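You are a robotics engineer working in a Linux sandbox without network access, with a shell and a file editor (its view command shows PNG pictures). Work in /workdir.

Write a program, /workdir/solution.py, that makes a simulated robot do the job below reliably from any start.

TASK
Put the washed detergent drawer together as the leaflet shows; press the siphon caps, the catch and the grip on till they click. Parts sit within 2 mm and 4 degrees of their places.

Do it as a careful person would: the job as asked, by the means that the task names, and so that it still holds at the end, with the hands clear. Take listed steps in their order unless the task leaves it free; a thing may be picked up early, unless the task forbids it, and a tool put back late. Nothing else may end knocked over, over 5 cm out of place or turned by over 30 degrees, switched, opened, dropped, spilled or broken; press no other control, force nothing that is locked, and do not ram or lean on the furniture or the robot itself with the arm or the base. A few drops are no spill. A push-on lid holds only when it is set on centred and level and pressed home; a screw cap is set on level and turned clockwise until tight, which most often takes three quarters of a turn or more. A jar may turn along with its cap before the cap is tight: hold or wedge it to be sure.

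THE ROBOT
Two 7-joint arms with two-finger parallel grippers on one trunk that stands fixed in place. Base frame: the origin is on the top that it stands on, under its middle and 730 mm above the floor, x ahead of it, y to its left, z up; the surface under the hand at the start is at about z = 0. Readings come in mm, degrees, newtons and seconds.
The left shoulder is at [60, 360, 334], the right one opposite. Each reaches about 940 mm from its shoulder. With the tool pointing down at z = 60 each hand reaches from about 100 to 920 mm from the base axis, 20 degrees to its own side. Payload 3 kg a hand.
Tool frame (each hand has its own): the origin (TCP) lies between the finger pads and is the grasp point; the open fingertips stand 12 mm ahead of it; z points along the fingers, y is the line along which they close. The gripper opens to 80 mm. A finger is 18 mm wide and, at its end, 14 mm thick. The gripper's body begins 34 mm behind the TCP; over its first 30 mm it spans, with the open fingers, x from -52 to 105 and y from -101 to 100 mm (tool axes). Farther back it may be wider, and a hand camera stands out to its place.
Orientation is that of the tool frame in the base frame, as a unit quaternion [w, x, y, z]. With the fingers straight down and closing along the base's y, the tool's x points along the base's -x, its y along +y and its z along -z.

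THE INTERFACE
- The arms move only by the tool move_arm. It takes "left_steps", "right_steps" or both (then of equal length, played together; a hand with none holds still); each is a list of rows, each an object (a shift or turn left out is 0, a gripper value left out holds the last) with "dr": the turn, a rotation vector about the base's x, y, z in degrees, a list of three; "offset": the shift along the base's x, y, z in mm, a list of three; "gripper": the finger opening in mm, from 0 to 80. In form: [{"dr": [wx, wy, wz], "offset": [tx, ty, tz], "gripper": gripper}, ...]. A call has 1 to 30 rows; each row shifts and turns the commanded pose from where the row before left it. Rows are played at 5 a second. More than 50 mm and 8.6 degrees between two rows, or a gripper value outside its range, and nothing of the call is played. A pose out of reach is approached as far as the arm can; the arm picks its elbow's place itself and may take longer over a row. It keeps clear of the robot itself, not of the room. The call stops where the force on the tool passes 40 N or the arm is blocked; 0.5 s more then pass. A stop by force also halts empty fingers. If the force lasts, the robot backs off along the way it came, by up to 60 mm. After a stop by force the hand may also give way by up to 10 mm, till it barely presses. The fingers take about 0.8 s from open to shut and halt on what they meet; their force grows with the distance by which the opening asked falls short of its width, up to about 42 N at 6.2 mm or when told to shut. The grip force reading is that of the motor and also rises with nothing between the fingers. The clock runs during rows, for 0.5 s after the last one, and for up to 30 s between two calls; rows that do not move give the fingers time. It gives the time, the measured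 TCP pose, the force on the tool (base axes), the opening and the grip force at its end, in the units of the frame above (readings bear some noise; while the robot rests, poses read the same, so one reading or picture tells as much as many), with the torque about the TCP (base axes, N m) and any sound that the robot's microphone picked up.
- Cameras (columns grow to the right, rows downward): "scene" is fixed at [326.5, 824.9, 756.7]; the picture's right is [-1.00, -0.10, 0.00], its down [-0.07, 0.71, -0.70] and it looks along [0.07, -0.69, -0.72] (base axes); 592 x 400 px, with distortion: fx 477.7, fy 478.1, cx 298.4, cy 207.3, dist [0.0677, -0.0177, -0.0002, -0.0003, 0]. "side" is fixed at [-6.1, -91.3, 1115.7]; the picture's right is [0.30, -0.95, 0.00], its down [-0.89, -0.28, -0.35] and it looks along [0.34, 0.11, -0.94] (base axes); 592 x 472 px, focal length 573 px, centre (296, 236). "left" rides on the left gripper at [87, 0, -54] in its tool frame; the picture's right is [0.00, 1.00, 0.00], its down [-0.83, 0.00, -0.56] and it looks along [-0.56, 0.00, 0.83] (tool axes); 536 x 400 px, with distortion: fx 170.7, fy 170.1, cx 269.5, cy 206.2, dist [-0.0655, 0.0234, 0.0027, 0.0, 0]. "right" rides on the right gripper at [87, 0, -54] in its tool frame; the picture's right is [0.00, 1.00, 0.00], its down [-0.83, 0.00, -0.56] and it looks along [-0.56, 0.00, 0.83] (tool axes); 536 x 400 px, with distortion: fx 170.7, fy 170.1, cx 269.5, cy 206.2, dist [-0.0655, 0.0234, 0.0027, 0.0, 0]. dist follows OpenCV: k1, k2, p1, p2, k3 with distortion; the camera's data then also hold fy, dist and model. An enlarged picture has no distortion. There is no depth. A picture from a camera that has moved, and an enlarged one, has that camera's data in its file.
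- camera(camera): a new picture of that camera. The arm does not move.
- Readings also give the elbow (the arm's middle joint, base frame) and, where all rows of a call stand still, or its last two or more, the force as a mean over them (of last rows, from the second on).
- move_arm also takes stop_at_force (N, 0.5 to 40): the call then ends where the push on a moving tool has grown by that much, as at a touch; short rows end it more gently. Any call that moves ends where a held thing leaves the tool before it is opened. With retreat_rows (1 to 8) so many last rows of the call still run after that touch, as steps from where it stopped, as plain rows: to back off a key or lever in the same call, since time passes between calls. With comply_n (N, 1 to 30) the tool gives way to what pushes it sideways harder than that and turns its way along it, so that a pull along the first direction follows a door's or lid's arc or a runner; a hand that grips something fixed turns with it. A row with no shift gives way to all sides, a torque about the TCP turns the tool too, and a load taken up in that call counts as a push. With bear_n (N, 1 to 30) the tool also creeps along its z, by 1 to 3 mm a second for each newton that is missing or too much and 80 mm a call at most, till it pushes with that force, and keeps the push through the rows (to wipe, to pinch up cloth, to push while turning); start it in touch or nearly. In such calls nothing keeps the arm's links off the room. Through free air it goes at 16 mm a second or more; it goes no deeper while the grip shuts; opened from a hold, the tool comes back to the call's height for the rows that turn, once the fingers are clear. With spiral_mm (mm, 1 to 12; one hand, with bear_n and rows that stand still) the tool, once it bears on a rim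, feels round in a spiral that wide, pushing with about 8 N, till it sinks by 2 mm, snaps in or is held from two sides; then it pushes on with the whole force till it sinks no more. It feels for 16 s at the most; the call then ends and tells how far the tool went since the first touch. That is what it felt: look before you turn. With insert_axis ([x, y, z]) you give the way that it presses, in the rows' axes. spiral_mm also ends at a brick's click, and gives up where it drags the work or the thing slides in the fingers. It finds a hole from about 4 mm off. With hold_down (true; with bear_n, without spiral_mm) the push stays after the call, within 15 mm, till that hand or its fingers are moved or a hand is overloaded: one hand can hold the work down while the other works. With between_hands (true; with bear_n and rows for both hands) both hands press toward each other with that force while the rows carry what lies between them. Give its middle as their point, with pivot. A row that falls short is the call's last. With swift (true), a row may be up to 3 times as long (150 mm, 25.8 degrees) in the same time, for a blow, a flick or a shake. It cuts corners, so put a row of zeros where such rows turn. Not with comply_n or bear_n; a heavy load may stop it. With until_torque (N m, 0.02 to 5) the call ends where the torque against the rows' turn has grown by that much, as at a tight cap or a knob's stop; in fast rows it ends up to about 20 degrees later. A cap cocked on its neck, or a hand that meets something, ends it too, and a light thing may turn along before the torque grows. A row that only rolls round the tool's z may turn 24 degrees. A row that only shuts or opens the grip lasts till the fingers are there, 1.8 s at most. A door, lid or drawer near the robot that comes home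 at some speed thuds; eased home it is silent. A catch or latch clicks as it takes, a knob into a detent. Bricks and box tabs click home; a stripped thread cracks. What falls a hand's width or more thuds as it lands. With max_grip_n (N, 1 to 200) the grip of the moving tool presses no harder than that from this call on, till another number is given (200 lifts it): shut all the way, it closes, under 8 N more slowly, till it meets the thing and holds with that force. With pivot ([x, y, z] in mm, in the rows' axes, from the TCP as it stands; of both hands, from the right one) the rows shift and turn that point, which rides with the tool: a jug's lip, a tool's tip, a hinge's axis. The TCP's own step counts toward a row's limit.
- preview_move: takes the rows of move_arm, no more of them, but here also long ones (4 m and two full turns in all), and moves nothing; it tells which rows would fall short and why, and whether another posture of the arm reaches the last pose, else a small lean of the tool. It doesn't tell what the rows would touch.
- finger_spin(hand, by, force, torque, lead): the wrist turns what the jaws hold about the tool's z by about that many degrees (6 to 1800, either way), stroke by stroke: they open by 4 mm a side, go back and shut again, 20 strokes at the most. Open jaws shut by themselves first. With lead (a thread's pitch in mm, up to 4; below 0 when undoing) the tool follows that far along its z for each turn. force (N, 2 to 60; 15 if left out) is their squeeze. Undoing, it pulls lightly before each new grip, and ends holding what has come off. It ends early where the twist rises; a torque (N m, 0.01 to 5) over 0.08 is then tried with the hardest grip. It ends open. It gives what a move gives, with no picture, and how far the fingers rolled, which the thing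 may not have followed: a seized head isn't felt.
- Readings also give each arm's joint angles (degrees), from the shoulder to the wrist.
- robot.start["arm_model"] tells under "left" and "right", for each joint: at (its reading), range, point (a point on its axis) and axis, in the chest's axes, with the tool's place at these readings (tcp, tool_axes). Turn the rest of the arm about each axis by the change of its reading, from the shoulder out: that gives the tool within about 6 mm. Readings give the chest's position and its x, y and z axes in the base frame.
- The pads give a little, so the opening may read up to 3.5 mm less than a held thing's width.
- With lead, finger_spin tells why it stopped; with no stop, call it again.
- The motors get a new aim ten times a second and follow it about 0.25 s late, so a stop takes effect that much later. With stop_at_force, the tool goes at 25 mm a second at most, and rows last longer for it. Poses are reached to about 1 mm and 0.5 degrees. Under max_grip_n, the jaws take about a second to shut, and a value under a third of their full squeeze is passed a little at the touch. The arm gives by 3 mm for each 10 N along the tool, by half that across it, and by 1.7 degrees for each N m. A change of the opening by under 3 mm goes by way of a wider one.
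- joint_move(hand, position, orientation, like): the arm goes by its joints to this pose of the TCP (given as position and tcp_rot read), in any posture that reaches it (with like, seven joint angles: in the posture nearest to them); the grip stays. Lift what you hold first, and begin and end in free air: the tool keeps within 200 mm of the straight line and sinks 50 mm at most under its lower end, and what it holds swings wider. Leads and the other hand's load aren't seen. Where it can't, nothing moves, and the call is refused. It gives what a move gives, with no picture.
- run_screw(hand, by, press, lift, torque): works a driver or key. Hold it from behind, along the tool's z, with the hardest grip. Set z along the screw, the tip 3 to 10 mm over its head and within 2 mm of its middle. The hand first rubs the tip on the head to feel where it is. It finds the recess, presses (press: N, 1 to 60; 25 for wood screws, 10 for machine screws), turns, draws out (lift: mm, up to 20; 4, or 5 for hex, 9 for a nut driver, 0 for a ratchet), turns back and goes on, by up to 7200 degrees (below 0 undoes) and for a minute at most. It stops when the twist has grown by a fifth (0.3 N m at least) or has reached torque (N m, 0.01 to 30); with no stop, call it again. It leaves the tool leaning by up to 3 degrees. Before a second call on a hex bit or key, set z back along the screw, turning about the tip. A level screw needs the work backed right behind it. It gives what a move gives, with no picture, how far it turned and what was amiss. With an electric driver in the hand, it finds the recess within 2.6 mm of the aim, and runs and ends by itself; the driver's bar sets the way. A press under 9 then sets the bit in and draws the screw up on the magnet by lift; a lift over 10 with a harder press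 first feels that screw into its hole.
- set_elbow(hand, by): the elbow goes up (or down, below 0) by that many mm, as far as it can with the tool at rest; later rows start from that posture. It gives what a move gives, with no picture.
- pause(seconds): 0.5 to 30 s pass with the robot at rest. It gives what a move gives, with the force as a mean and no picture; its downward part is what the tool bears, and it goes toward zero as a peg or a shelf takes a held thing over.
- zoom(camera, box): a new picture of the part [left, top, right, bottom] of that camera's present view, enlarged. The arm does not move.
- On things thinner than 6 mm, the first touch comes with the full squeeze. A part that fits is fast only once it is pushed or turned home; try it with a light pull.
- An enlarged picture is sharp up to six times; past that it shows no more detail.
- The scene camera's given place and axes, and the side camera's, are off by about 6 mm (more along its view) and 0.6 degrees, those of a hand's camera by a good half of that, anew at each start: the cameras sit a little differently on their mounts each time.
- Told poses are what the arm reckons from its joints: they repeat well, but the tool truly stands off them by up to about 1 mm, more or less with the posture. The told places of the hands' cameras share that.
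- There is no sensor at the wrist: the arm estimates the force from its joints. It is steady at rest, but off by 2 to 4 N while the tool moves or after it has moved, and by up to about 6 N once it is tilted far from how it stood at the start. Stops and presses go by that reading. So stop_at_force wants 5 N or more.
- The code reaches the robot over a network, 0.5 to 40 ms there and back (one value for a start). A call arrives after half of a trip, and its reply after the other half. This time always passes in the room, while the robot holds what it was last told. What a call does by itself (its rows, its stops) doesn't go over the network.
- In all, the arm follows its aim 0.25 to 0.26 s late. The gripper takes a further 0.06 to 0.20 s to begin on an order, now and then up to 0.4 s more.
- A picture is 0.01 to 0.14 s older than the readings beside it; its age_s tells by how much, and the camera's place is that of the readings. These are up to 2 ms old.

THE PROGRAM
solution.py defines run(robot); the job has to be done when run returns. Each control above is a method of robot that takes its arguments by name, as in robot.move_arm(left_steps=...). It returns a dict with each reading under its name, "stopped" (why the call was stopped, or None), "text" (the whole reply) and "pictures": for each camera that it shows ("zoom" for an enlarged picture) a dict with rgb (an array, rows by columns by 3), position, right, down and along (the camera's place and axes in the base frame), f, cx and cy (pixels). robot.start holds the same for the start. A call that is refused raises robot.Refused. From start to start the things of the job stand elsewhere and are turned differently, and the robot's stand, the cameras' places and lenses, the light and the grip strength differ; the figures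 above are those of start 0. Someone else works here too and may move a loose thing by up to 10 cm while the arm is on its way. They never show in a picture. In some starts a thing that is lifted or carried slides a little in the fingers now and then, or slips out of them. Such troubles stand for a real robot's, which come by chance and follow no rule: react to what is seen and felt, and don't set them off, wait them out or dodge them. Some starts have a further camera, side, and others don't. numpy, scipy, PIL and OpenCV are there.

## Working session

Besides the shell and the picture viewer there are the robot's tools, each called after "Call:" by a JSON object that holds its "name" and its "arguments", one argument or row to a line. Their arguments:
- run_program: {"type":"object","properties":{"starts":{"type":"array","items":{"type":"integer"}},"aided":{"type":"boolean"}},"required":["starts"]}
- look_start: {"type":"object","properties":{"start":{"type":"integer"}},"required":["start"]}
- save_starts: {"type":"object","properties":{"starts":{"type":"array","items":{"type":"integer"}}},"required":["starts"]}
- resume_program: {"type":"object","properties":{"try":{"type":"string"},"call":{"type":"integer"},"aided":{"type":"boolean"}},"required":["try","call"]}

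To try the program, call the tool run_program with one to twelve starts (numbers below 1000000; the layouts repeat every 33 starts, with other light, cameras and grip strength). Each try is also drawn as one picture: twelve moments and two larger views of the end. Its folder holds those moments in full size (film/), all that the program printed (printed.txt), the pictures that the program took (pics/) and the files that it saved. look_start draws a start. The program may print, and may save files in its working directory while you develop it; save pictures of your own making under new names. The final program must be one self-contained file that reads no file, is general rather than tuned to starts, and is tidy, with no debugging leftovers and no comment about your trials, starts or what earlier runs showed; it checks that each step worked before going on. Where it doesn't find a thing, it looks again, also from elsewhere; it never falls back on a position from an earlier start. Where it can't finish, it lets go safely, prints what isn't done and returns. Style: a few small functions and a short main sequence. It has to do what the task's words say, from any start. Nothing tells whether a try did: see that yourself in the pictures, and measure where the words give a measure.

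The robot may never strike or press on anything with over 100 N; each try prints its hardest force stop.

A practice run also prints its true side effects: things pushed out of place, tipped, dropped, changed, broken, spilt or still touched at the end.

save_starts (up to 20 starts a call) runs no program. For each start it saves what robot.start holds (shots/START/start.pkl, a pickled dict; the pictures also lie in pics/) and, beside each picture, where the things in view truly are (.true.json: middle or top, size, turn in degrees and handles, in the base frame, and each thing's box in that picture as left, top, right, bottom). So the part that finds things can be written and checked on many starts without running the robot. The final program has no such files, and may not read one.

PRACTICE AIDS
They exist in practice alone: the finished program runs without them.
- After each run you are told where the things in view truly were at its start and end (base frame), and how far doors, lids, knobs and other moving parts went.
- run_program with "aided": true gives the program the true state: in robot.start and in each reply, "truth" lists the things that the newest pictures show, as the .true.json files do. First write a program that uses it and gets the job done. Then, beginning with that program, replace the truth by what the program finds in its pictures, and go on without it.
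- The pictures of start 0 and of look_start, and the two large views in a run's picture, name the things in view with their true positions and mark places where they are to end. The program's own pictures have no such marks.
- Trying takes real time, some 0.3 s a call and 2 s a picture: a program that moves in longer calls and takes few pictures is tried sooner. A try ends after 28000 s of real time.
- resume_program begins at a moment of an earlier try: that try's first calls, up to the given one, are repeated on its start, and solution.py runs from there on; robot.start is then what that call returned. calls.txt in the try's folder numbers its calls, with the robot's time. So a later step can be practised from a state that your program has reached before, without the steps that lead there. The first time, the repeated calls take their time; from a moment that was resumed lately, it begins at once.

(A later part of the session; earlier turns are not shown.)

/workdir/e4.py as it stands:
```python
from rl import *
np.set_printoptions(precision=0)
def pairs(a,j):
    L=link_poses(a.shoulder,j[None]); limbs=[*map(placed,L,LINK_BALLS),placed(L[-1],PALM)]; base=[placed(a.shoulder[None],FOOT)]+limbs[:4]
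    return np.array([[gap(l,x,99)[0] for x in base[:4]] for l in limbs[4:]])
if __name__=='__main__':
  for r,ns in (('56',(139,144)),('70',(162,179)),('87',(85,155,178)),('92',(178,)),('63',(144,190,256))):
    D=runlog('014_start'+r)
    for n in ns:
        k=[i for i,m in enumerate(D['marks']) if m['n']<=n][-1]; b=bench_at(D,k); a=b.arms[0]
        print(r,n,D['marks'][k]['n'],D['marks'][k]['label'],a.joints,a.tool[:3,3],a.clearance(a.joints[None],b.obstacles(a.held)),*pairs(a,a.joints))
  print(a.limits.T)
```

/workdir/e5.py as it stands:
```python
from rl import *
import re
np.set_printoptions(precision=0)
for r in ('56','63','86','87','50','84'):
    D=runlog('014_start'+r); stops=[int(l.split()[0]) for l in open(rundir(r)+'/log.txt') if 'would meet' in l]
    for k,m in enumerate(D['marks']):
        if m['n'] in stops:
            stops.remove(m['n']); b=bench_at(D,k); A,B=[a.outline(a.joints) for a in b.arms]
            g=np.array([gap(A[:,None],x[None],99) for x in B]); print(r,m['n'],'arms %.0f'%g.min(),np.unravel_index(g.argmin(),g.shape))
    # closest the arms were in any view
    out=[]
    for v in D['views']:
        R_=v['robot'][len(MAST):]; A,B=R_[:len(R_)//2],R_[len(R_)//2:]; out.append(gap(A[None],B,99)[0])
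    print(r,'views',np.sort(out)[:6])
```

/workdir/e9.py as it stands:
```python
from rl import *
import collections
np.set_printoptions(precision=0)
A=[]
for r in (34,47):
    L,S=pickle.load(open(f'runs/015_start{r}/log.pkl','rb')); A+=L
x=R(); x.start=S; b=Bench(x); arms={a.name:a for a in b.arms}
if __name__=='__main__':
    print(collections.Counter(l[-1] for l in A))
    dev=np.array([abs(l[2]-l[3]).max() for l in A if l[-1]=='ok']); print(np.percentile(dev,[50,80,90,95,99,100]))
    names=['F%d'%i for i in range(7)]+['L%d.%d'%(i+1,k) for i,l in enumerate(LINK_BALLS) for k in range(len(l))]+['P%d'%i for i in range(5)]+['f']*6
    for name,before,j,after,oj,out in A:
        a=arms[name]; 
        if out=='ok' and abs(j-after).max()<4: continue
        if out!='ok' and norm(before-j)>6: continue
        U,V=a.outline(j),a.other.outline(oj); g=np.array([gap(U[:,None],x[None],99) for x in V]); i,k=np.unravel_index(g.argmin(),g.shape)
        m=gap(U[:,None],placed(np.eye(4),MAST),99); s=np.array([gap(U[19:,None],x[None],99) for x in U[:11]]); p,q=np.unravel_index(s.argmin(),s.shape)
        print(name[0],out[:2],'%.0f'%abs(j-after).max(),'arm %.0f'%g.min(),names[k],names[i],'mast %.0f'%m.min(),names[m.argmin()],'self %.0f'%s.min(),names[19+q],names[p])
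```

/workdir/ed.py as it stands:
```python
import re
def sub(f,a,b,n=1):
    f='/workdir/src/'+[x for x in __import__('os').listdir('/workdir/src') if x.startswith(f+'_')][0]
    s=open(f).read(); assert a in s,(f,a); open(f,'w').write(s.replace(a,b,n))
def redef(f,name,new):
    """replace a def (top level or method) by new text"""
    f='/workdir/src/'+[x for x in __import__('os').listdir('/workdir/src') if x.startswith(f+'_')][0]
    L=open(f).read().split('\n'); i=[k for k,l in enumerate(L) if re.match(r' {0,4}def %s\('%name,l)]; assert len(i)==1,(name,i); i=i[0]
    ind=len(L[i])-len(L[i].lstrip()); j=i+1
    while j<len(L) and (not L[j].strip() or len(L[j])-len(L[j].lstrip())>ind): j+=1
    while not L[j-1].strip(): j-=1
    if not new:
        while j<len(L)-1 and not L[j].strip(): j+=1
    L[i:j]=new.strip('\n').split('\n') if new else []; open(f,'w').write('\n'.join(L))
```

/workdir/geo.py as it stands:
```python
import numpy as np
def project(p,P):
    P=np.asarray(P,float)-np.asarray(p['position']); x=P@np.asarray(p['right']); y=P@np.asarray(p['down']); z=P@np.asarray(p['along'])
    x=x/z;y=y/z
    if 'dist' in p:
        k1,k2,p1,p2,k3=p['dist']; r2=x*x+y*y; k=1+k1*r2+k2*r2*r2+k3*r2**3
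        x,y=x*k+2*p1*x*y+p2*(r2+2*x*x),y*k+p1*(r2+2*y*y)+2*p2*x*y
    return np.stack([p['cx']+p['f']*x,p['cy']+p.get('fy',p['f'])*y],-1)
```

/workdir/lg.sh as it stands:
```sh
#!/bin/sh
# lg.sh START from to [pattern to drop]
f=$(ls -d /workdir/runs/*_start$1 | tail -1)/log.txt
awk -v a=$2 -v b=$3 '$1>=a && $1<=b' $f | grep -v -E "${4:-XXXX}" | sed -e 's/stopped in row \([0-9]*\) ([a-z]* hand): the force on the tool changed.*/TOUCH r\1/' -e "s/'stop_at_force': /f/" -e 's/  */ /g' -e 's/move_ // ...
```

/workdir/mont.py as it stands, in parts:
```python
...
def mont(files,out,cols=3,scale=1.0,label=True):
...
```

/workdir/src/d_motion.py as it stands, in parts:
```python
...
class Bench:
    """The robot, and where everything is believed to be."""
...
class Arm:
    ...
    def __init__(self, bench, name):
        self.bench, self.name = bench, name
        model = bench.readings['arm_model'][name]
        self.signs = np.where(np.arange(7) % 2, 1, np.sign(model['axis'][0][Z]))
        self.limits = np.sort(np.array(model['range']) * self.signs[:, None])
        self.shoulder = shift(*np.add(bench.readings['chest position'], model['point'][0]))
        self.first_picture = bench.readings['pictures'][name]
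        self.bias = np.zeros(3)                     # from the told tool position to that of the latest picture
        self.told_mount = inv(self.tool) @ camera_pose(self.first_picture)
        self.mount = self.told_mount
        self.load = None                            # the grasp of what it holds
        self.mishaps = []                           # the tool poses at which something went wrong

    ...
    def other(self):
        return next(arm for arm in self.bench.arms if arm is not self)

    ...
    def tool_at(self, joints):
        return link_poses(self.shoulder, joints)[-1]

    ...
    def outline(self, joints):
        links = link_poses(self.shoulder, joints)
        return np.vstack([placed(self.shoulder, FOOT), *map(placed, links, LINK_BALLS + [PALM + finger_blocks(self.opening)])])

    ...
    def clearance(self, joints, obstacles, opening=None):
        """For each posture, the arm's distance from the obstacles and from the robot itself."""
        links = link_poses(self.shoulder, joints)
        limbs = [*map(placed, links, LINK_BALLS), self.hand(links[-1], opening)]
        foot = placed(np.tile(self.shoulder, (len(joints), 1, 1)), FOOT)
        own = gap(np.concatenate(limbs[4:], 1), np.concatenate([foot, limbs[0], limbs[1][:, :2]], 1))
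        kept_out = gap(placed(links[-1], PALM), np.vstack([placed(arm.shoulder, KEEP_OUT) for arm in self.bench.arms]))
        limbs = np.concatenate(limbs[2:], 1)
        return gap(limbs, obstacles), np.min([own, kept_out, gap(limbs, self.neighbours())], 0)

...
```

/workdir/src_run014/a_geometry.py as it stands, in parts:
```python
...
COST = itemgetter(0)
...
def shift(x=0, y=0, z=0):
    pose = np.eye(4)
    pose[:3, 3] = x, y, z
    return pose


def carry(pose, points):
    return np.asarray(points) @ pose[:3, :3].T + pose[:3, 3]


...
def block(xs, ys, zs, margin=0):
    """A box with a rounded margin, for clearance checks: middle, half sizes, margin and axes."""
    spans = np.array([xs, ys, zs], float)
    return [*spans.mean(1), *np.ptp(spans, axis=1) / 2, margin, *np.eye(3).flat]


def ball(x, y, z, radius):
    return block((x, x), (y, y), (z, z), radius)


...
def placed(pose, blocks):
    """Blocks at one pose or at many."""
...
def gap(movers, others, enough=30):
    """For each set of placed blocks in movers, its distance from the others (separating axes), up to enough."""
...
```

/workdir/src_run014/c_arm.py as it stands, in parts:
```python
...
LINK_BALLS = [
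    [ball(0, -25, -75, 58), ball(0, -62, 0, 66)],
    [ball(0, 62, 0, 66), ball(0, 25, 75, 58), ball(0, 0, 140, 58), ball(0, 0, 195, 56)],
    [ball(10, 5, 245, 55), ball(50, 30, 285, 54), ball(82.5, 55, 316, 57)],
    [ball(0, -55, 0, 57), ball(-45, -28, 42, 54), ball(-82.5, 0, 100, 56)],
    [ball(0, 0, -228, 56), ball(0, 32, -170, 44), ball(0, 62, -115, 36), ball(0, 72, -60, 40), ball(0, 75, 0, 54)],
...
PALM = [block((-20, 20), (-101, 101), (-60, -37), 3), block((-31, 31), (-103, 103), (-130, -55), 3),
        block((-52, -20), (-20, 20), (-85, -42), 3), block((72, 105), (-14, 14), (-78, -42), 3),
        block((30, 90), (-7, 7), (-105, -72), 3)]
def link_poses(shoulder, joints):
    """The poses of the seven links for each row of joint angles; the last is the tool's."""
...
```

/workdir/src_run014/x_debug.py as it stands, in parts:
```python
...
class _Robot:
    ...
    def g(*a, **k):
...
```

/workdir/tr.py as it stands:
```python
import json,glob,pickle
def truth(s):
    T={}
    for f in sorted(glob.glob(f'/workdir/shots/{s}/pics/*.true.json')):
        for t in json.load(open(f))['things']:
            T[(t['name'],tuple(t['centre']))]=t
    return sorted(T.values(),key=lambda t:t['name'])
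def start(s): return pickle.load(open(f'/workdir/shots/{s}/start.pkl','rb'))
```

```bash
cd /workdir; cat > e10.py <<'E'
from e9 import *
ok=[(arms[l[0]],l[3],l[4]) for l in A]; bad=[(arms[l[0]],l[2],l[4]) for l in A if l[-1]!='ok' and norm(l[1]-l[2])<12]
d=np.array([norm((arms[l[0]].outline(l[2])-arms[l[0]].outline(l[3]))[11:,:3],axis=1).max() for l in A if l[-1]=='ok']); print('dev',np.percentile(d,[50,80,90,95,99,100]))
def feats(s,c):
    a,j,oj=s; U,V=a.outline(j),a.other.outline(oj); h,k=placed(a.tool_at(j),[ball(0,0,-c,0)]),placed(a.other.tool_at(oj),[ball(0,0,-c,0)])
    return min(gap(h[None],V[:25],300)[0],gap(k[None],U[:25],300)[0]), min(gap(h[None],V,300)[0],gap(k[None],U,300)[0]), norm((h-k)[0,:3]), gap(U[None],V,99)[0], gap(h[None],U[:13],300)[0]
for c in (30,50,60,70,90):
    O,B=(np.array([feats(s,c) for s in S]) for S in (ok,bad)); S=B[B[:,3]>90]; B=B[B[:,3]<90]
    print(c,'ok',np.percentile(O[:,1],[0,2,5,10,20]),'bad',np.percentile(B[:,1],[50,80,90,95,100]),'hand-hand ok',O[:,2].min().round(),'self ok',np.percentile(O[:,4],[0,2,5]),'bad',S[:,4])
E
python3 e10.py
```

```text
dev [  6.  15.  21.  29. 108. 180.]
30 ok [ 41.  64.  78.  94. 112.] bad [112. 134. 140. 161. 241.] hand-hand ok 144.0 self ok [48. 67. 93.] bad [58. 60.]
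50 ok [ 55.  73.  85. 101. 115.] bad [113. 138. 146. 170. 224.] hand-hand ok 155.0 self ok [ 64.  85. 107.] bad [77. 75.]
60 ok [ 63.  75.  88. 103. 117.] bad [115. 138. 149. 172. 215.] hand-hand ok 160.0 self ok [ 72.  93. 115.] bad [87. 83.]
70 ok [ 67.  80.  91. 107. 120.] bad [118. 141. 153. 174. 207.] hand-hand ok 160.0 self ok [ 80. 102. 123.] bad [97. 91.]
90 ok [ 62.  90.  96. 112. 127.] bad [126. 150. 160. 179. 190.] hand-hand ok 160.0 self ok [ 86. 121. 139.] bad [117. 108.]
```

```bash
cd /workdir; cat > e10.py <<'E'
from e9 import *
from scipy.spatial.distance import cdist
ok=[(arms[l[0]],l[3],l[4]) for l in A if l[-1]=='ok']; bad=[(arms[l[0]],l[2],l[4]) for l in A if l[-1]!='ok' and norm(l[1]-l[2])<7]
def pts(a,j):
    L=link_poses(a.shoulder,j); T=L[-1]; e,w=L[3][:3,3],L[5][:3,3]
    return dict(fore=np.linspace(e,w,40),wrist=w[None],wt=np.linspace(w,carry(T,(0,0,-50)),20),tcp=T[None,:3,3],h50=carry(T,[(0,0,-50)]),h100=carry(T,[(0,0,-100)]),h200=carry(T,[(0,0,-207)]))
K=list(pts(b.arms[0],Arm.REST)); P=[(x,y) for i,x in enumerate(K) for y in K[i:]]
def feats(s):
    a,j,oj=s; U,V=pts(a,j),pts(a.other,oj); return [min(cdist(U[x],V[y]).min(),cdist(U[y],V[x]).min()) for x,y in P]
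O,B=(np.array([feats(s) for s in S]) for S in (ok,bad)); B=B[B.min(1)<300]; print(len(B))
left=np.ones(len(B),bool)
for it in range(4):
    sc=((B<O.min(0)+6)&left[:,None]).sum(0); o=np.argsort(-sc)[:4]; print([(P[i],O[:,i].min().round(),sc[i]) for i in o]); left&=~(B[:,o[0]]<O[:,o[0]].min()+6)
for l in A:
    a=arms[l[0]]; d=norm((a.outline(l[2])-a.outline(l[3]))[11:,:3],axis=1).max()
    if l[-1]=='ok' and d>35: print(l[1],l[2],l[3],round(d),a.tool_at(l[2])[:3,3]-a.tool_at(l[3])[:3,3])
E
python3 e10.py
```

```text
51
[(('wt', 'wt'), np.float64(155.0), np.int64(6)), (('wt', 'h50'), np.float64(155.0), np.int64(6)), (('wrist', 'h50'), np.float64(156.0), np.int64(5)), (('wrist', 'wt'), np.float64(156.0), np.int64(5))]
[(('fore', 'h50'), np.float64(135.0), np.int64(2)), (('wrist', 'wrist'), np.float64(205.0), np.int64(1)), (('wt', 'tcp'), np.float64(122.0), np.int64(1)), (('wrist', 'tcp'), np.float64(125.0), np.int64(1))]
[(('wrist', 'wrist'), np.float64(205.0), np.int64(1)), (('wrist', 'tcp'), np.float64(125.0), np.int64(1)), (('wt', 'tcp'), np.float64(122.0), np.int64(1)), (('fore', 'fore'), np.float64(101.0), np.int64(0))]
[(('wt', 'tcp'), np.float64(122.0), np.int64(1)), (('wrist', 'tcp'), np.float64(125.0), np.int64(1)), (('fore', 'fore'), np.float64(101.0), np.int64(0)), (('fore', 'wrist'), np.float64(101.0), np.int64(0))]
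[ -22.  -52.   14.  120.   17.   93. -100.] [ -46.  -64.   29.  135.   35.   70. -201.] [ -12.  -54.   13.  138.    5.   60. -177.] 169 [ 0. -1. -0.]
[ 69. -60. -19. 122. -13. 144.   2.] [144. -83. -40. 140. -25. 174.  11.] [138. -78. -37. 142. -37. 170.  -8.] 47 [-0. -0.  0.]
[  6. -65.  19. 119.  13. 121.  45.] [ 13. -91.  37. 132.  26. 128.  91.] [ 29. -79.  38. 134.  22. 121. 107.] 107 [-1.  0. -0.]
[  0. -40.   0. 105.  -0. 115.   0.] [-41. -60.  14. 108.  22. 125. -96.] [-16. -56.  10. 109.  13. 119. -79.] 109 [-0.  0.  0.]
[-60. -54.  28.  97.  23. 140. -98.] [ -94.  -63.   43.   93.   35.  155. -151.] [ -62.  -39.   43.   98.   30.  138. -118.] 164 [-0.  0.  0.]
[-69.  27. -76. 133.   7. 116. -93.] [-138.   93. -152.  161.   15.  117. -185.] [-130.   90. -155.  162.   12.  115. -178.] 50 [-1.  0.  0.]
[-18. -54.  20. 111.  18. 112. -72.] [ -32.  -62.   32.  114.   30.  112. -112.] [ -21.  -57.   31.  115.   24.  108. -104.] 55 [ 0. -1.  0.]
[  9. -66.   7. 132.  12. 118. -92.] [  15.  -92.   15.  159.   26.  121. -185.] [  21.  -91.   13.  160.   24.  118. -180.] 35 [-0. -0. -0.]
[-32. -58.  13. 134.   7. 105. -87.] [ -64.  -75.   26.  163.   14.   95. -173.] [ -58.  -73.   22.  163.   10.   93. -168.] 39 [-0.  0.  0.]
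[ 57. -55. -22. 104. -27. 110. -84.] [ 118.  -71.  -44.  102.  -57.  106. -165.] [  99.  -53.  -50.  104.  -37.   90. -177.] 118 [ 0. -0.  0.]
[-11. -56.  22. 124.  16.  85. -81.] [ -16.  -63.   32.  134.   24.   70. -121.] [  -9.  -60.   30.  134.   17.   68. -115.] 39 [ 0. -0. -0.]
[-14. -64.  18. 120.   6. 132. -24.] [-33. -90.  37. 135.  12. 149. -53.] [ -8. -73.  33. 137.  20. 141. -19.] 162 [1. 1. 0.]
[-42. -61.   6. 133.   8. 115. -79.] [ -87.  -83.   13.  161.   17.  115. -161.] [ -79.  -82.   10.  161.   15.  113. -155.] 45 [-0.  0. -0.]
[-12. -66.  14. 130.  15. 126.  46.] [-24. -93.  28. 156.  30. 138.  91.] [-18. -89.  27. 156.  30. 135.  98.] 44 [ 0.  0. -0.]
[-21. -59.  16. 123.   7. 109.  10.] [-43. -79.  32. 141.  14. 103.  19.] [-28. -70.  28. 142.   7. 100.  32.] 93 [ 0.  1. -0.]
[ 72. -59. -24. 109. -13. 120. -59.] [ 150.  -80.  -48.  113.  -29.  127. -113.] [ 124.  -52.  -50.  116.  -15.  114. -140.] 180 [ 0.  0. -0.]
[-52. -59.  11. 133.   6. 117. -90.] [-105.  -79.   24.  161.   13.  119. -181.] [ -97.  -76.   19.  161.   11.  117. -173.] 51 [ 0.  0. -0.]
[ 17. -64.  20. 126.  13. 124.   0.] [ 31. -90.  40. 148.  26. 134.  -1.] [ 37. -85.  39. 149.  26. 131.   5.] 42 [-1. -0.  1.]
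[-29. -80. -15. 147.  -7. 113.  23.] [-34. -87. -17. 154.  -9. 113.  27.] [-42. -85. -15. 154.  -6. 111.  19.] 54 [-0.  1. -1.]
```

```bash
cd /workdir; cat > e10.py <<'E'
from e9 import *
ok=[(arms[l[0]],l[3],l[4]) for l in A if l[-1]=='ok']; bad=[(arms[l[0]],l[2],l[4]) for l in A if l[-1]!='ok' and norm(l[1]-l[2])<4]
def near(s):
    a,j,oj=s; out=[]
    for x,p,y,q in ((a,j,a.other,oj),(a.other,oj,a,j)):
        V=y.outline(q)[:28]; T=x.tool_at(p); g=gap(V[:,None],placed(T,[block((-52,105),(-101,101),(-130,-34))]),200); i=g.argmin()
        L=link_poses(y.shoulder,q); h=carry(T,(0,0,-70)); out.append((round(g.min()),int(i),x is a,carry(inv(T),V[i,:3]),carry(inv(L[4]),h),carry(inv(L[5]),h)))
    return min(out,key=COST)
for s in bad: print('bad',*near(s))
for r in sorted(map(near,ok),key=COST)[:25]: print('ok',*r)
E
python3 e10.py
```

```text
bad 200 0 True [-445. -194.  663.] [ 322. -737. -259.] [  96. -737.  402.]
bad 37 24 True [-139.   86.  -16.] [ -76. -140.   77.] [ -93. -140.  -54.]
bad 38 24 True [-140.   92.  -13.] [ -80. -141.   79.] [ -97. -141.  -57.]
bad 39 25 True [-132.   95.   -3.] [-101. -167.   63.] [ -78. -167.  -89.]
bad 27 24 True [-77. 156.  16.] [ -93. -159.   75.] [ -89. -159.  -79.]
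bad 29 24 True [-74. 159.  19.] [ -96. -159.   76.] [ -91. -159.  -82.]
bad 30 25 True [-127.   91.  -14.] [ -97. -159.   77.] [ -92. -159.  -83.]
bad 68 24 True [  1. 221. -24.] [ -20. -226.  -41.] [  36. -226.  -27.]
bad 70 24 True [ -2. 222. -20.] [ -23. -228.  -41.] [  36. -228.  -31.]
bad 29 24 True [-114.  105.   18.] [ -64. -147.   86.] [ -95. -147.  -50.]
bad 32 24 True [-113.  115.   22.] [ -68. -150.   93.] [-103. -150.  -53.]
bad 53 25 True [ -44. -162.   45.] [ -97. -166.  -47.] [   6. -166. -107.]
bad 69 24 True [ 19. 222. -86.] [ -24. -223.   41.] [ -22. -223.  -42.]
bad 72 24 True [ 19. 225. -84.] [ -27. -225.   41.] [ -21. -225.  -44.]
bad 9 24 True [166.  65. -53.] [ -89. -159.  -25.] [  68. -159.  -62.]
bad -4 25 True [83. 73.  9.] [ -99. -120.   50.] [ -60. -120.  -93.]
bad -2 25 True [84. 76. 11.] [-101. -124.   50.] [ -61. -124.  -95.]
bad 51 27 False [-129. -102. -190.] [177. 122. 214.] [-189.  122.  204.]
bad 56 24 True [-159.   87. -142.] [  57. -164.   98.] [ -87. -164.   73.]
bad 45 20 True [-54. 158.  34.] [-121.  -87.  -71.] [127. -87. -58.]
bad 48 20 True [-56. 160.  37.] [-124.  -89.  -69.] [128. -89. -61.]
bad 22 25 True [-120.    8.  -24.] [-112. -121.   74.] [-114. -121.  -72.]
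bad 27 25 True [-106.  148.  -17.] [ -99. -182.   19.] [ -58. -182.  -83.]
bad 51 24 True [-143.   68.   15.] [ -44. -176.   27.] [ -13. -176.  -50.]
bad 200 0 True [  -2. -828.   63.] [ 231. -686. -400.] [ 266. -686.  378.]
ok -27 22 False [ 118.  -71. -133.] [ 144.   53. -102.] [174.  53.  27.]
ok -27 23 False [ 100. -113. -154.] [ 16. 238. -56.] [ 57. 238.   8.]
ok -25 23 False [  91.  -81. -159.] [ 98. 179.  46.] [ -8. 179. 108.]
ok -22 27 True [  93. -126.  -95.] [ 112. -110.  194.] [-199. -110.  102.]
ok -20 25 True [ 99. -70.  -7.] [-127.  -82.  157.] [-197.  -82.  -44.]
ok -14 25 True [-83. -96. -24.] [-125.   67.  170.] [-181.   67. -107.]
ok -12 21 True [ -75. -107.  -39.] [   2.  192. -146.] [133. 192. -59.]
ok -11 23 True [148.  67. -68.] [ 21. 211.  87.] [-71. 211.  55.]
ok -8 25 True [ 144.  -57. -111.] [-172. -109.    0.] [ -78. -109. -153.]
ok -5 25 True [  87. -141. -143.] [ 89.  98. 216.] [-234.   98.    9.]
ok -5 24 True [ 97. 141. -10.] [ -74. -170.    9.] [ -26. -170.  -70.]
ok -4 25 True [-95.  98. -45.] [-114.  -93.  161.] [-181.  -93.  -80.]
ok -3 25 True [-96. -86. -30.] [-114.   24.  192.] [-221.   24.  -32.]
ok -1 25 True [ -82. -136.  -36.] [ -75. -162.   62.] [ -89. -162.  -40.]
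ok -1 25 True [-90. 113. -11.] [-12.  17. 249.] [-238.   17.  -76.]
ok 0 25 True [ 71. 148. -76.] [-45. -65. 240.] [-237.  -65.  -58.]
ok 0 25 True [152. -54. -78.] [-114.   62.  216.] [-225.   62.  -93.]
ok 0 8 False [171. 101. -48.] [218. 190. -28.] [ -9. 190. 220.]
ok 0 20 True [-71. -83.   6.] [-120.  -26. -165.] [194. -26. -62.]
ok 0 23 True [ 55. 143.   1.] [-98. 193.  70.] [-93. 193. -76.]
ok 1 25 True [  61. -149.  -30.] [ -46. -148.  162.] [-162. -148.  -47.]
ok 1 25 True [86. 79. 14.] [-104. -127.   50.] [ -61. -127.  -98.]
ok 1 26 True [-101.  101. -112.] [ -25. -129.  164.] [-161. -129.   40.]
ok 1 23 True [ -76. -150.  -30.] [-73. 184. 112.] [-101.  184.   88.]
ok 1 25 True [87. 89. 14.] [-143.   60.  182.] [-224.   60.  -57.]
```

```bash
cd /workdir; cat > e10.py <<'E'
from e9 import *
print(collections.Counter(l[0] for l in A))
import tr
from geo import project
ims=[]
for s,c in ((0,'side'),(0,'scene'),(13,'side'),(26,'scene')):
    st=tr.start(s); x=R(); x.start=st; b=Bench(x); p=st['pictures'][c]; sc=1.6; im=cv2.resize(p['rgb'][:,:,::-1],None,fx=sc,fy=sc,interpolation=cv2.INTER_CUBIC)
    for a in b.arms:
        for k,B in enumerate(a.outline(a.joints)[7:28]):
            z=(B[:3]-p['position'])@p['along']; q=project(p,B[:3])*sc; cv2.circle(im,tuple(q.astype(int)),int(B[6]*p['f']/z*sc),(0,0,255) if 12<=k<17 else (0,255,0),1)
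    ims.append(im)
mont(ims,'pics/m.png',2,1)
E
python3 e10.py
```

```text
Counter({'right': 698})
```

View /workdir/pics/m.png

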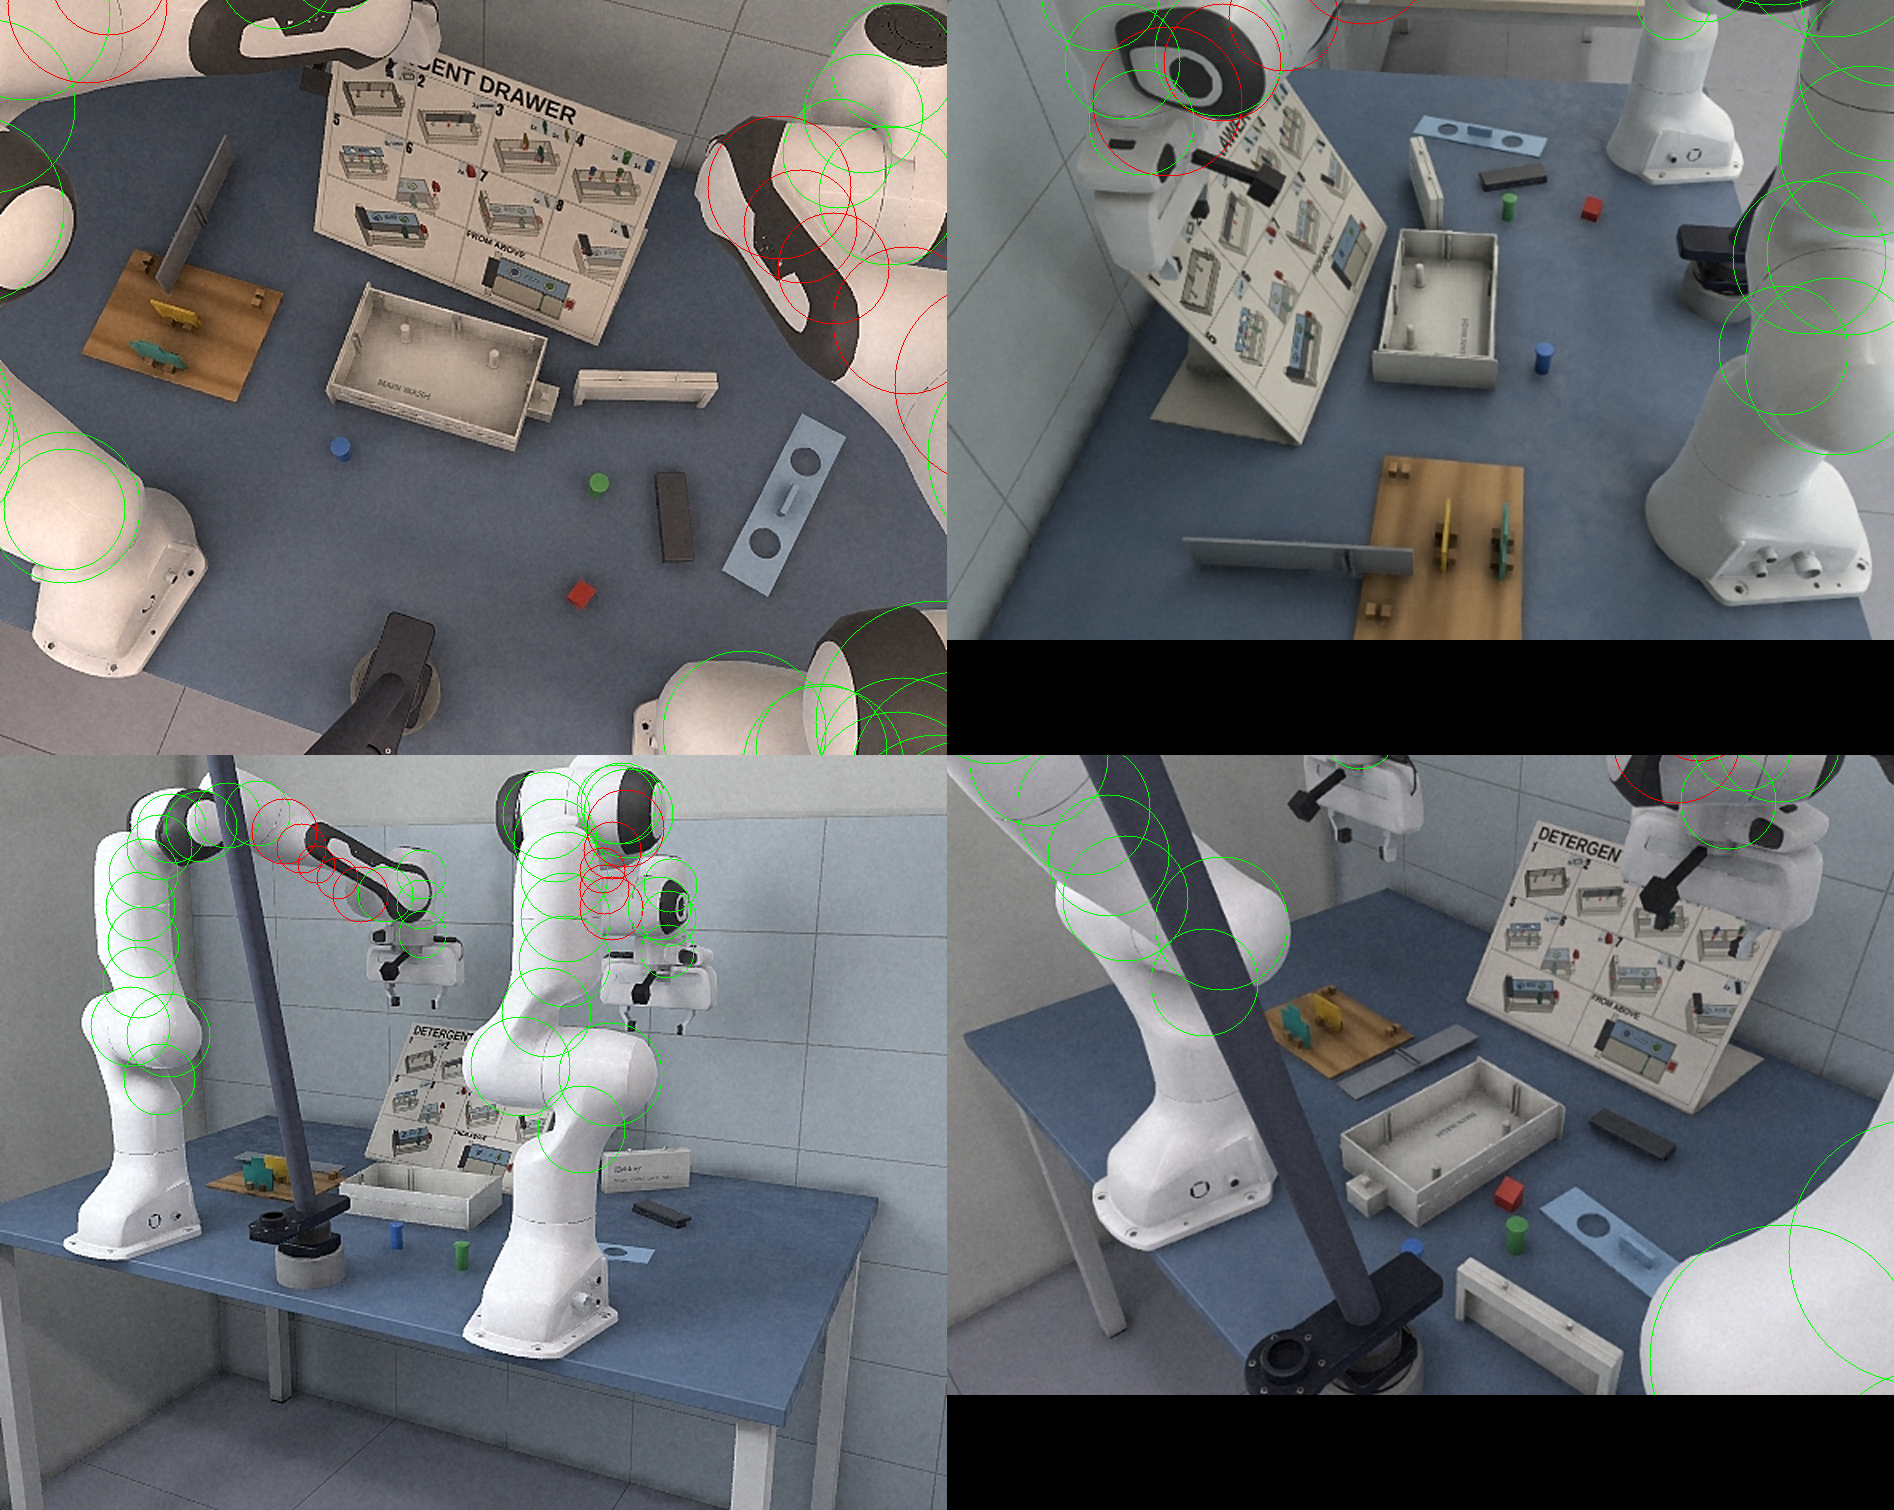

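```bash
cd /workdir; python3 - <<'E'
from ed import *
sub('d','''        self.shoulder = shift(''','''        self.limbs = [placed(np.diag([1., self.signs[0], 1, 1]), balls) for balls in LINK_BALLS]    # one arm is mirrored
        self.shoulder = shift(''')
sub('d','links, LINK_BALLS + [PALM','links, self.limbs + [PALM')
sub('d','map(placed, links, LINK_BALLS)','map(placed, links, self.limbs)')
E
cat > e10.py <<'E'
from e9 import *
ok=[(arms[l[0]],l[3],l[4]) for l in A if l[-1]=='ok']; bad=[(arms[l[0]],l[2],l[4]) for l in A if l[-1]!='ok' and norm(l[1]-l[2])<7]
def near(s):
    a,j,oj=s; U,V=a.outline(j),a.other.outline(oj); g=np.array([gap(U[:,None],x[None],99) for x in V]); i,k=np.unravel_index(g.argmin(),g.shape); return round(g.min()),int(k),int(i)
print(sorted(map(near,bad))); print(sorted(map(near,ok))[:20]); print([a.signs for a in b.arms],[a.limits[6] for a in b.arms])
E
python3 e10.py; python3 e5.py
```

```text
[(-13, 36, 23), (-12, 31, 23), (-9, 31, 22), (-8, 30, 21), (-6, 28, 23), (-6, 29, 23), (-5, 28, 23), (-5, 28, 23), (-5, 28, 23), (-5, 28, 23), (-5, 29, 23), (-5, 31, 22), (-4, 28, 23), (-4, 29, 23), (-4, 30, 21), (-3, 15, 22), (-3, 28, 23), (-3, 28, 23), (-2, 15, 22), (-2, 28, 23), (-2, 30, 23), (-1, 23, 23), (-1, 28, 22), (-1, 28, 23), (-1, 28, 23), (-1, 29, 23), (-1, 33, 23), (-1, 34, 21), (0, 28, 23), (0, 28, 23), (0, 30, 23), (0, 31, 22), (1, 15, 22), (2, 23, 23), (2, 28, 22), (2, 34, 21), (2, 34, 23), (3, 29, 23), (3, 34, 23), (3, 34, 23), (4, 29, 23), (4, 33, 23), (4, 33, 23), (4, 33, 23), (5, 28, 23), (5, 34, 23), (5, 34, 23), (5, 34, 23), (6, 23, 23), (7, 28, 23), (10, 28, 29), (99, 0, 0), (99, 0, 0)]
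[(-8, 33, 20), (-6, 31, 22), (-2, 28, 23), (-2, 28, 23), (-2, 28, 23), (-2, 29, 23), (-2, 29, 23), (-1, 28, 23), (-1, 30, 21), (0, 28, 23), (0, 28, 23), (0, 28, 23), (1, 28, 23), (1, 28, 23), (1, 30, 23), (1, 30, 23), (2, 28, 23), (2, 28, 23), (2, 29, 23), (2, 29, 23)]
[array([-1.,  1., -1.,  1., -1.,  1., -1.]), array([1., 1., 1., 1., 1., 1., 1.])] [array([-119.,  209.]), array([-209.,  119.])]
56 222 arms -8 (np.int64(29), np.int64(23))
56 489 arms -9 (np.int64(29), np.int64(23))
56 views [26. 26. 29. 31. 35. 35.]
63 144 arms 99 (np.int64(0), np.int64(0))
63 190 arms 99 (np.int64(0), np.int64(0))
63 views [18. 18. 27. 28. 28. 32.]
86 views [28. 28. 28. 34. 34. 37.]
87 147 arms 99 (np.int64(0), np.int64(0))
87 178 arms 99 (np.int64(0), np.int64(0))
87 views [23. 23. 26. 26. 26. 28.]
50 views [26. 29. 29. 32. 32. 36.]
84 views [27. 27. 28. 28. 30. 37.]
```

```bash
cd /workdir; sed -i 's/map(placed,L,LINK_BALLS)/map(placed,L,a.limbs)/' e4.py; python3 e4.py; ./lg.sh 56 122 146 'truth|fit' 230;  ./lg.sh 63 124 146 'truth|fit' 130
```

```text
56 139 139 press_home left [-112.  -18.   71.  172.   52.   22.  179.] [221. 116.  99.] (array([4.]), array([9.])) [84.  9. 71. 69.] [99. 55. 99. 99.] [99. 99. 99. 99.]
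56 144 144 insert left [-163.   -2.  113.  174.   21.    6.  198.] [221. 116.  67.] (array([-1.]), array([18.])) [88. 18. 70. 67.] [99. 46. 99. 99.] [99. 99. 99. 99.]
70 162 162 inspect liquid gate [-104.   19.  134.  164.  154.  -31.   55.] [238. 425. 156.] (array([30.]), array([27.])) [99. 99. 92. 72.] [96. 27. 99. 99.] [72. 30. 99. 99.]
70 179 179 inspect liquid gate [ 60. -17. -33. 163. 164. -33.  41.] [239. 426. 169.] (array([30.]), array([30.])) [99. 99. 96. 72.] [99. 99. 45. 99.] [74. 91. 32. 99.]
87 85 82 press_home right [ -0. -40.  -0. 105.  -0. 115.   0.] [323. 358. 659.] (array([30.]), array([30.])) [99. 99. 99. 72.] [99. 99. 99. 99.] [99. 99. 99. 99.]
87 155 155 insert left [-107.  -33.   64.  174.   57.   38.   90.] [198. 119. 127.] (array([30.]), array([2.])) [89.  2. 64. 67.] [99. 50. 99. 99.] [99. 83. 99. 99.]
87 178 178 insert left [-106.  -33.   63.  174.   56.   38.   86.] [198. 119. 128.] (array([30.]), array([4.])) [90.  4. 64. 67.] [99. 50. 99. 99.] [99. 81. 99. 99.]
92 178 178 inspect liquid gate [ -6. -33.  57. 174.  50.  37.  94.] [289. 525. 140.] (array([30.]), array([17.])) [99. 17. 66. 67.] [99. 53. 99. 99.] [99. 85. 99. 99.]
63 144 144 insert left [-65. -43.  62. 174.  58.  45.  33.] [322. 260. 152.] (array([30.]), array([0.])) [98.  0. 62. 67.] [99. 49. 99. 99.] [99. 76. 99. 99.]
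63 190 190 insert left [-65. -43.  62. 174.  58.  45.  33.] [322. 260. 152.] (array([30.]), array([0.])) [98.  0. 62. 67.] [99. 49. 99. 99.] [99. 76. 99. 99.]
63 256 256 inspect liquid gate [ -6. -41.  58. 174.  53.  44.  92.] [288. 526. 158.] (array([30.]), array([13.])) [99. 13. 65. 67.] [99. 53. 99. 99.] [99. 76. 99. 99.]
[[-164.  -99. -164.    6. -164.  -33. -119.]
 [ 164.   99.  164.  174.  164.  179.  209.]]
 122 243 REFUSED joint_move it found no way there; nothing moved
 123 243 go l 2 [-19.8 -14. 0. ] -> [257.5, 147.7, 121.1] F [0.1, -0.2, -0.3] w 3.5 
 124 244 REFUSED joint_move it found no way there; nothing moved
 125 244 REFUSED joint_move it found no way there; nothing moved
 126 244 go l 2 [-22.4 -11.6 2. ] -> [234.9, 135.9, 123.4] F [-0.1, -0.4, -0.3] w 3.5 
 127 246 REFUSED joint_move it found no way there; nothing moved
 128 246 go l 2 [-14.8 -17.1 3.5] -> [220.4, 119.1, 127.1] F [0.6, -1.1, -0.3] w 3.5 
 128 247 > aim left
 130 247 go r joint -> [409.5, -150.1, 529.7] F [0.6, -0.6, 3.5] w 80.1 
 131 250 go r joint -> [325.1, 47.0, 368.9] F [-1.4, 0.7, 1.2] w 80.1 
 134 251 go r joint -> [409.4, -151.4, 529.7] F [-1.3, 2.6, 2.3] w 80.1 
 135 254 go r joint -> [320.9, -360.2, 660.0] F [-0.9, 1.2, 2.7] w 80.1 
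 136 256 < aim left cpu 2 
 137 256 approach l 3 [ 1.9 -1.4 -11.6] {f12} -> [222.6, 117.0, 115.5] F [-0.2, -0.5, 0.8] w 3.5 
 138 258 approach l 2 [-0.4 0.6 -9.1] {f12} -> [222.4, 118.2, 106.3] F [0.5, -0.3, 0.7] w 3.5 
 139 259 approach l 2 [-0.2 -0.6 -6.9] {f12} -> [222.3, 117.0, 99.2] F [-0.5, -0.5, 0.7] w 3.5 
 139 260 > press_home left
 140 260 press_home l 28 [ 0. 0. -60.8] {f8} -> [221.6, 117.4, 68.8] F [-0.3, -0.9, -0.5] w 3.5 
 141 266 feel_around l 29 [ 0. -0. 0.] {'bear_n': 6, 'insert_axis': [0, 0, -1]} -> [221.6, 117.3, 67.8] F [-0.5, -0.7, -0.1] w 3.5 left hand out of reach, approached as far as the arm can: row 1 (row 1: the arm would meet the robo
 142 267 press_home l 15 [ 0. 0. -29.4] {f8} -> [221.7, 117.4, 67.7] F [-0.3, -0.5, -0.1] w 3.5 
 142 271 < FAILED press_home left : the short divider did not go in
 143 271 insert l 12 [ 0. 0. 59.7] -> [221.7, 117.4, 67.8] F [-0.4, -0.4, 0.0] w 3.5 stops so far: 1 stopped in row 1 (left hand): the arm was blocked (arm near the robot's body); the commanded pose is now the measured one
 144 271 insert r pause {'seconds': 0.5} -> [321.3, -359.8, 659.6] F [-1.3, -0.2, 1.7] w 80.1 stops so far: 1
 144 272 < FAILED insert left : the short divider did not go in
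 144 272 > next_move short divider
 144 272 < next_move short divider cpu 0 
 144 272 > insert left
 144 272 < FAILED insert left : the left arm has no clear way
 144 272 > next_move short divider
 144 272 < next_move short divider cpu 0 
 144 272 > insert left
 144 272 < FAILED insert left : the left arm has no clear way
 144 272 > next_move short divider
 144 272 < next_move short divider cpu 0 
 144 272 > insert left
 144 272 < FAILED insert left : the left arm has no clear way
 144 272 > next_move short divider
 144 272 < next_move short divider cpu 0 
 144 272 > insert left
 145 272 REFUSED joint_move it found no way there; nothing moved
 146 272 go l joint -> [318.1, 128.7, 95.1] F [0.3, -0.9, -0.1] w 3.5 stops so far: 1
 124 259 pick l 5 [ 0. 0. 47.] -> [348.2, 525.8, 92.4] F [1.5, -0.3, -1.6] w 3.5 
 124 260 < pick left cpu 0 
 124 260 > next_move short divider
 124 260 < next_move short divider cpu 0 
 124 260 > insert left
 125 260 go l joint -> [377.4, 442.4, 179.9] F [1.9, -1.0, -0.5] w 3.5 
 126 262 go l joint -> [361.4, 349.2, 191.8] F [-0.3, 0.0, -0.3] w 3.5 
 127 264 REFUSED joint_move it found no way there; nothing moved
 128 264 REFUSED joint_move it found no way there; nothing moved
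 129 264 go l joint -> [353.5, 323.1, 183.3] F [0.2, 0.4, -0.3] w 3.5 
 130 265 REFUSED joint_move it found no way there; nothing moved
 131 265 go l joint -> [348.2, 309.8, 177.2] F [0.6, 0.6, -0.8] w 3.5 
 132 266 REFUSED joint_move it found no way there; nothing moved
 133 266 go l 2 [ -6.4 -12.9 -8.8] -> [341.6, 296.8, 168.2] F [0.8, -0.7, -0.4] w 3.5 
 134 267 REFUSED joint_move it found no way there; nothing moved
 135 267 REFUSED joint_move it found no way there; nothing moved
 136 267 REFUSED joint_move it found no way there; nothing moved
 137 267 go l 2 [ -7. -12.2 -4.8] -> [334.7, 284.6, 164.0] F [2.4, 0.5, -0.6] w 3.5 
 138 268 REFUSED joint_move it found no way there; nothing moved
 139 268 go l 2 [ -8.2 -15.8 -9.6] -> [326.8, 269.0, 154.4] F [1.5, -0.2, 0.1] w 3.5 
 140 269 REFUSED joint_move it found no way there; nothing moved
 141 269 REFUSED joint_move it found no way there; nothing moved
 142 269 go l 2 [ -8.8 -13.1 -2.9] -> [322.1, 262.2, 152.5] F [1.2, 0.0, -1.3] w 3.5 left hand out of reach, approached as far as 
 143 270 REFUSED joint_move it found no way there; nothing moved
 144 270 go l 3 [-19.3 -32.5 -25.5] -> [322.2, 262.3, 152.6] F [0.7, 0.1, -1.1] w 3.5 left hand out of reach, approached as far as
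 144 271 < FAILED insert left : the left arm fell short
 144 271 > next_move short divider
 144 271 < next_move short divider cpu 0 
 144 271 > insert left
 145 271 REFUSED joint_move it found no way there; nothing moved
 146 271 REFUSED joint_move it found no way there; nothing moved
```

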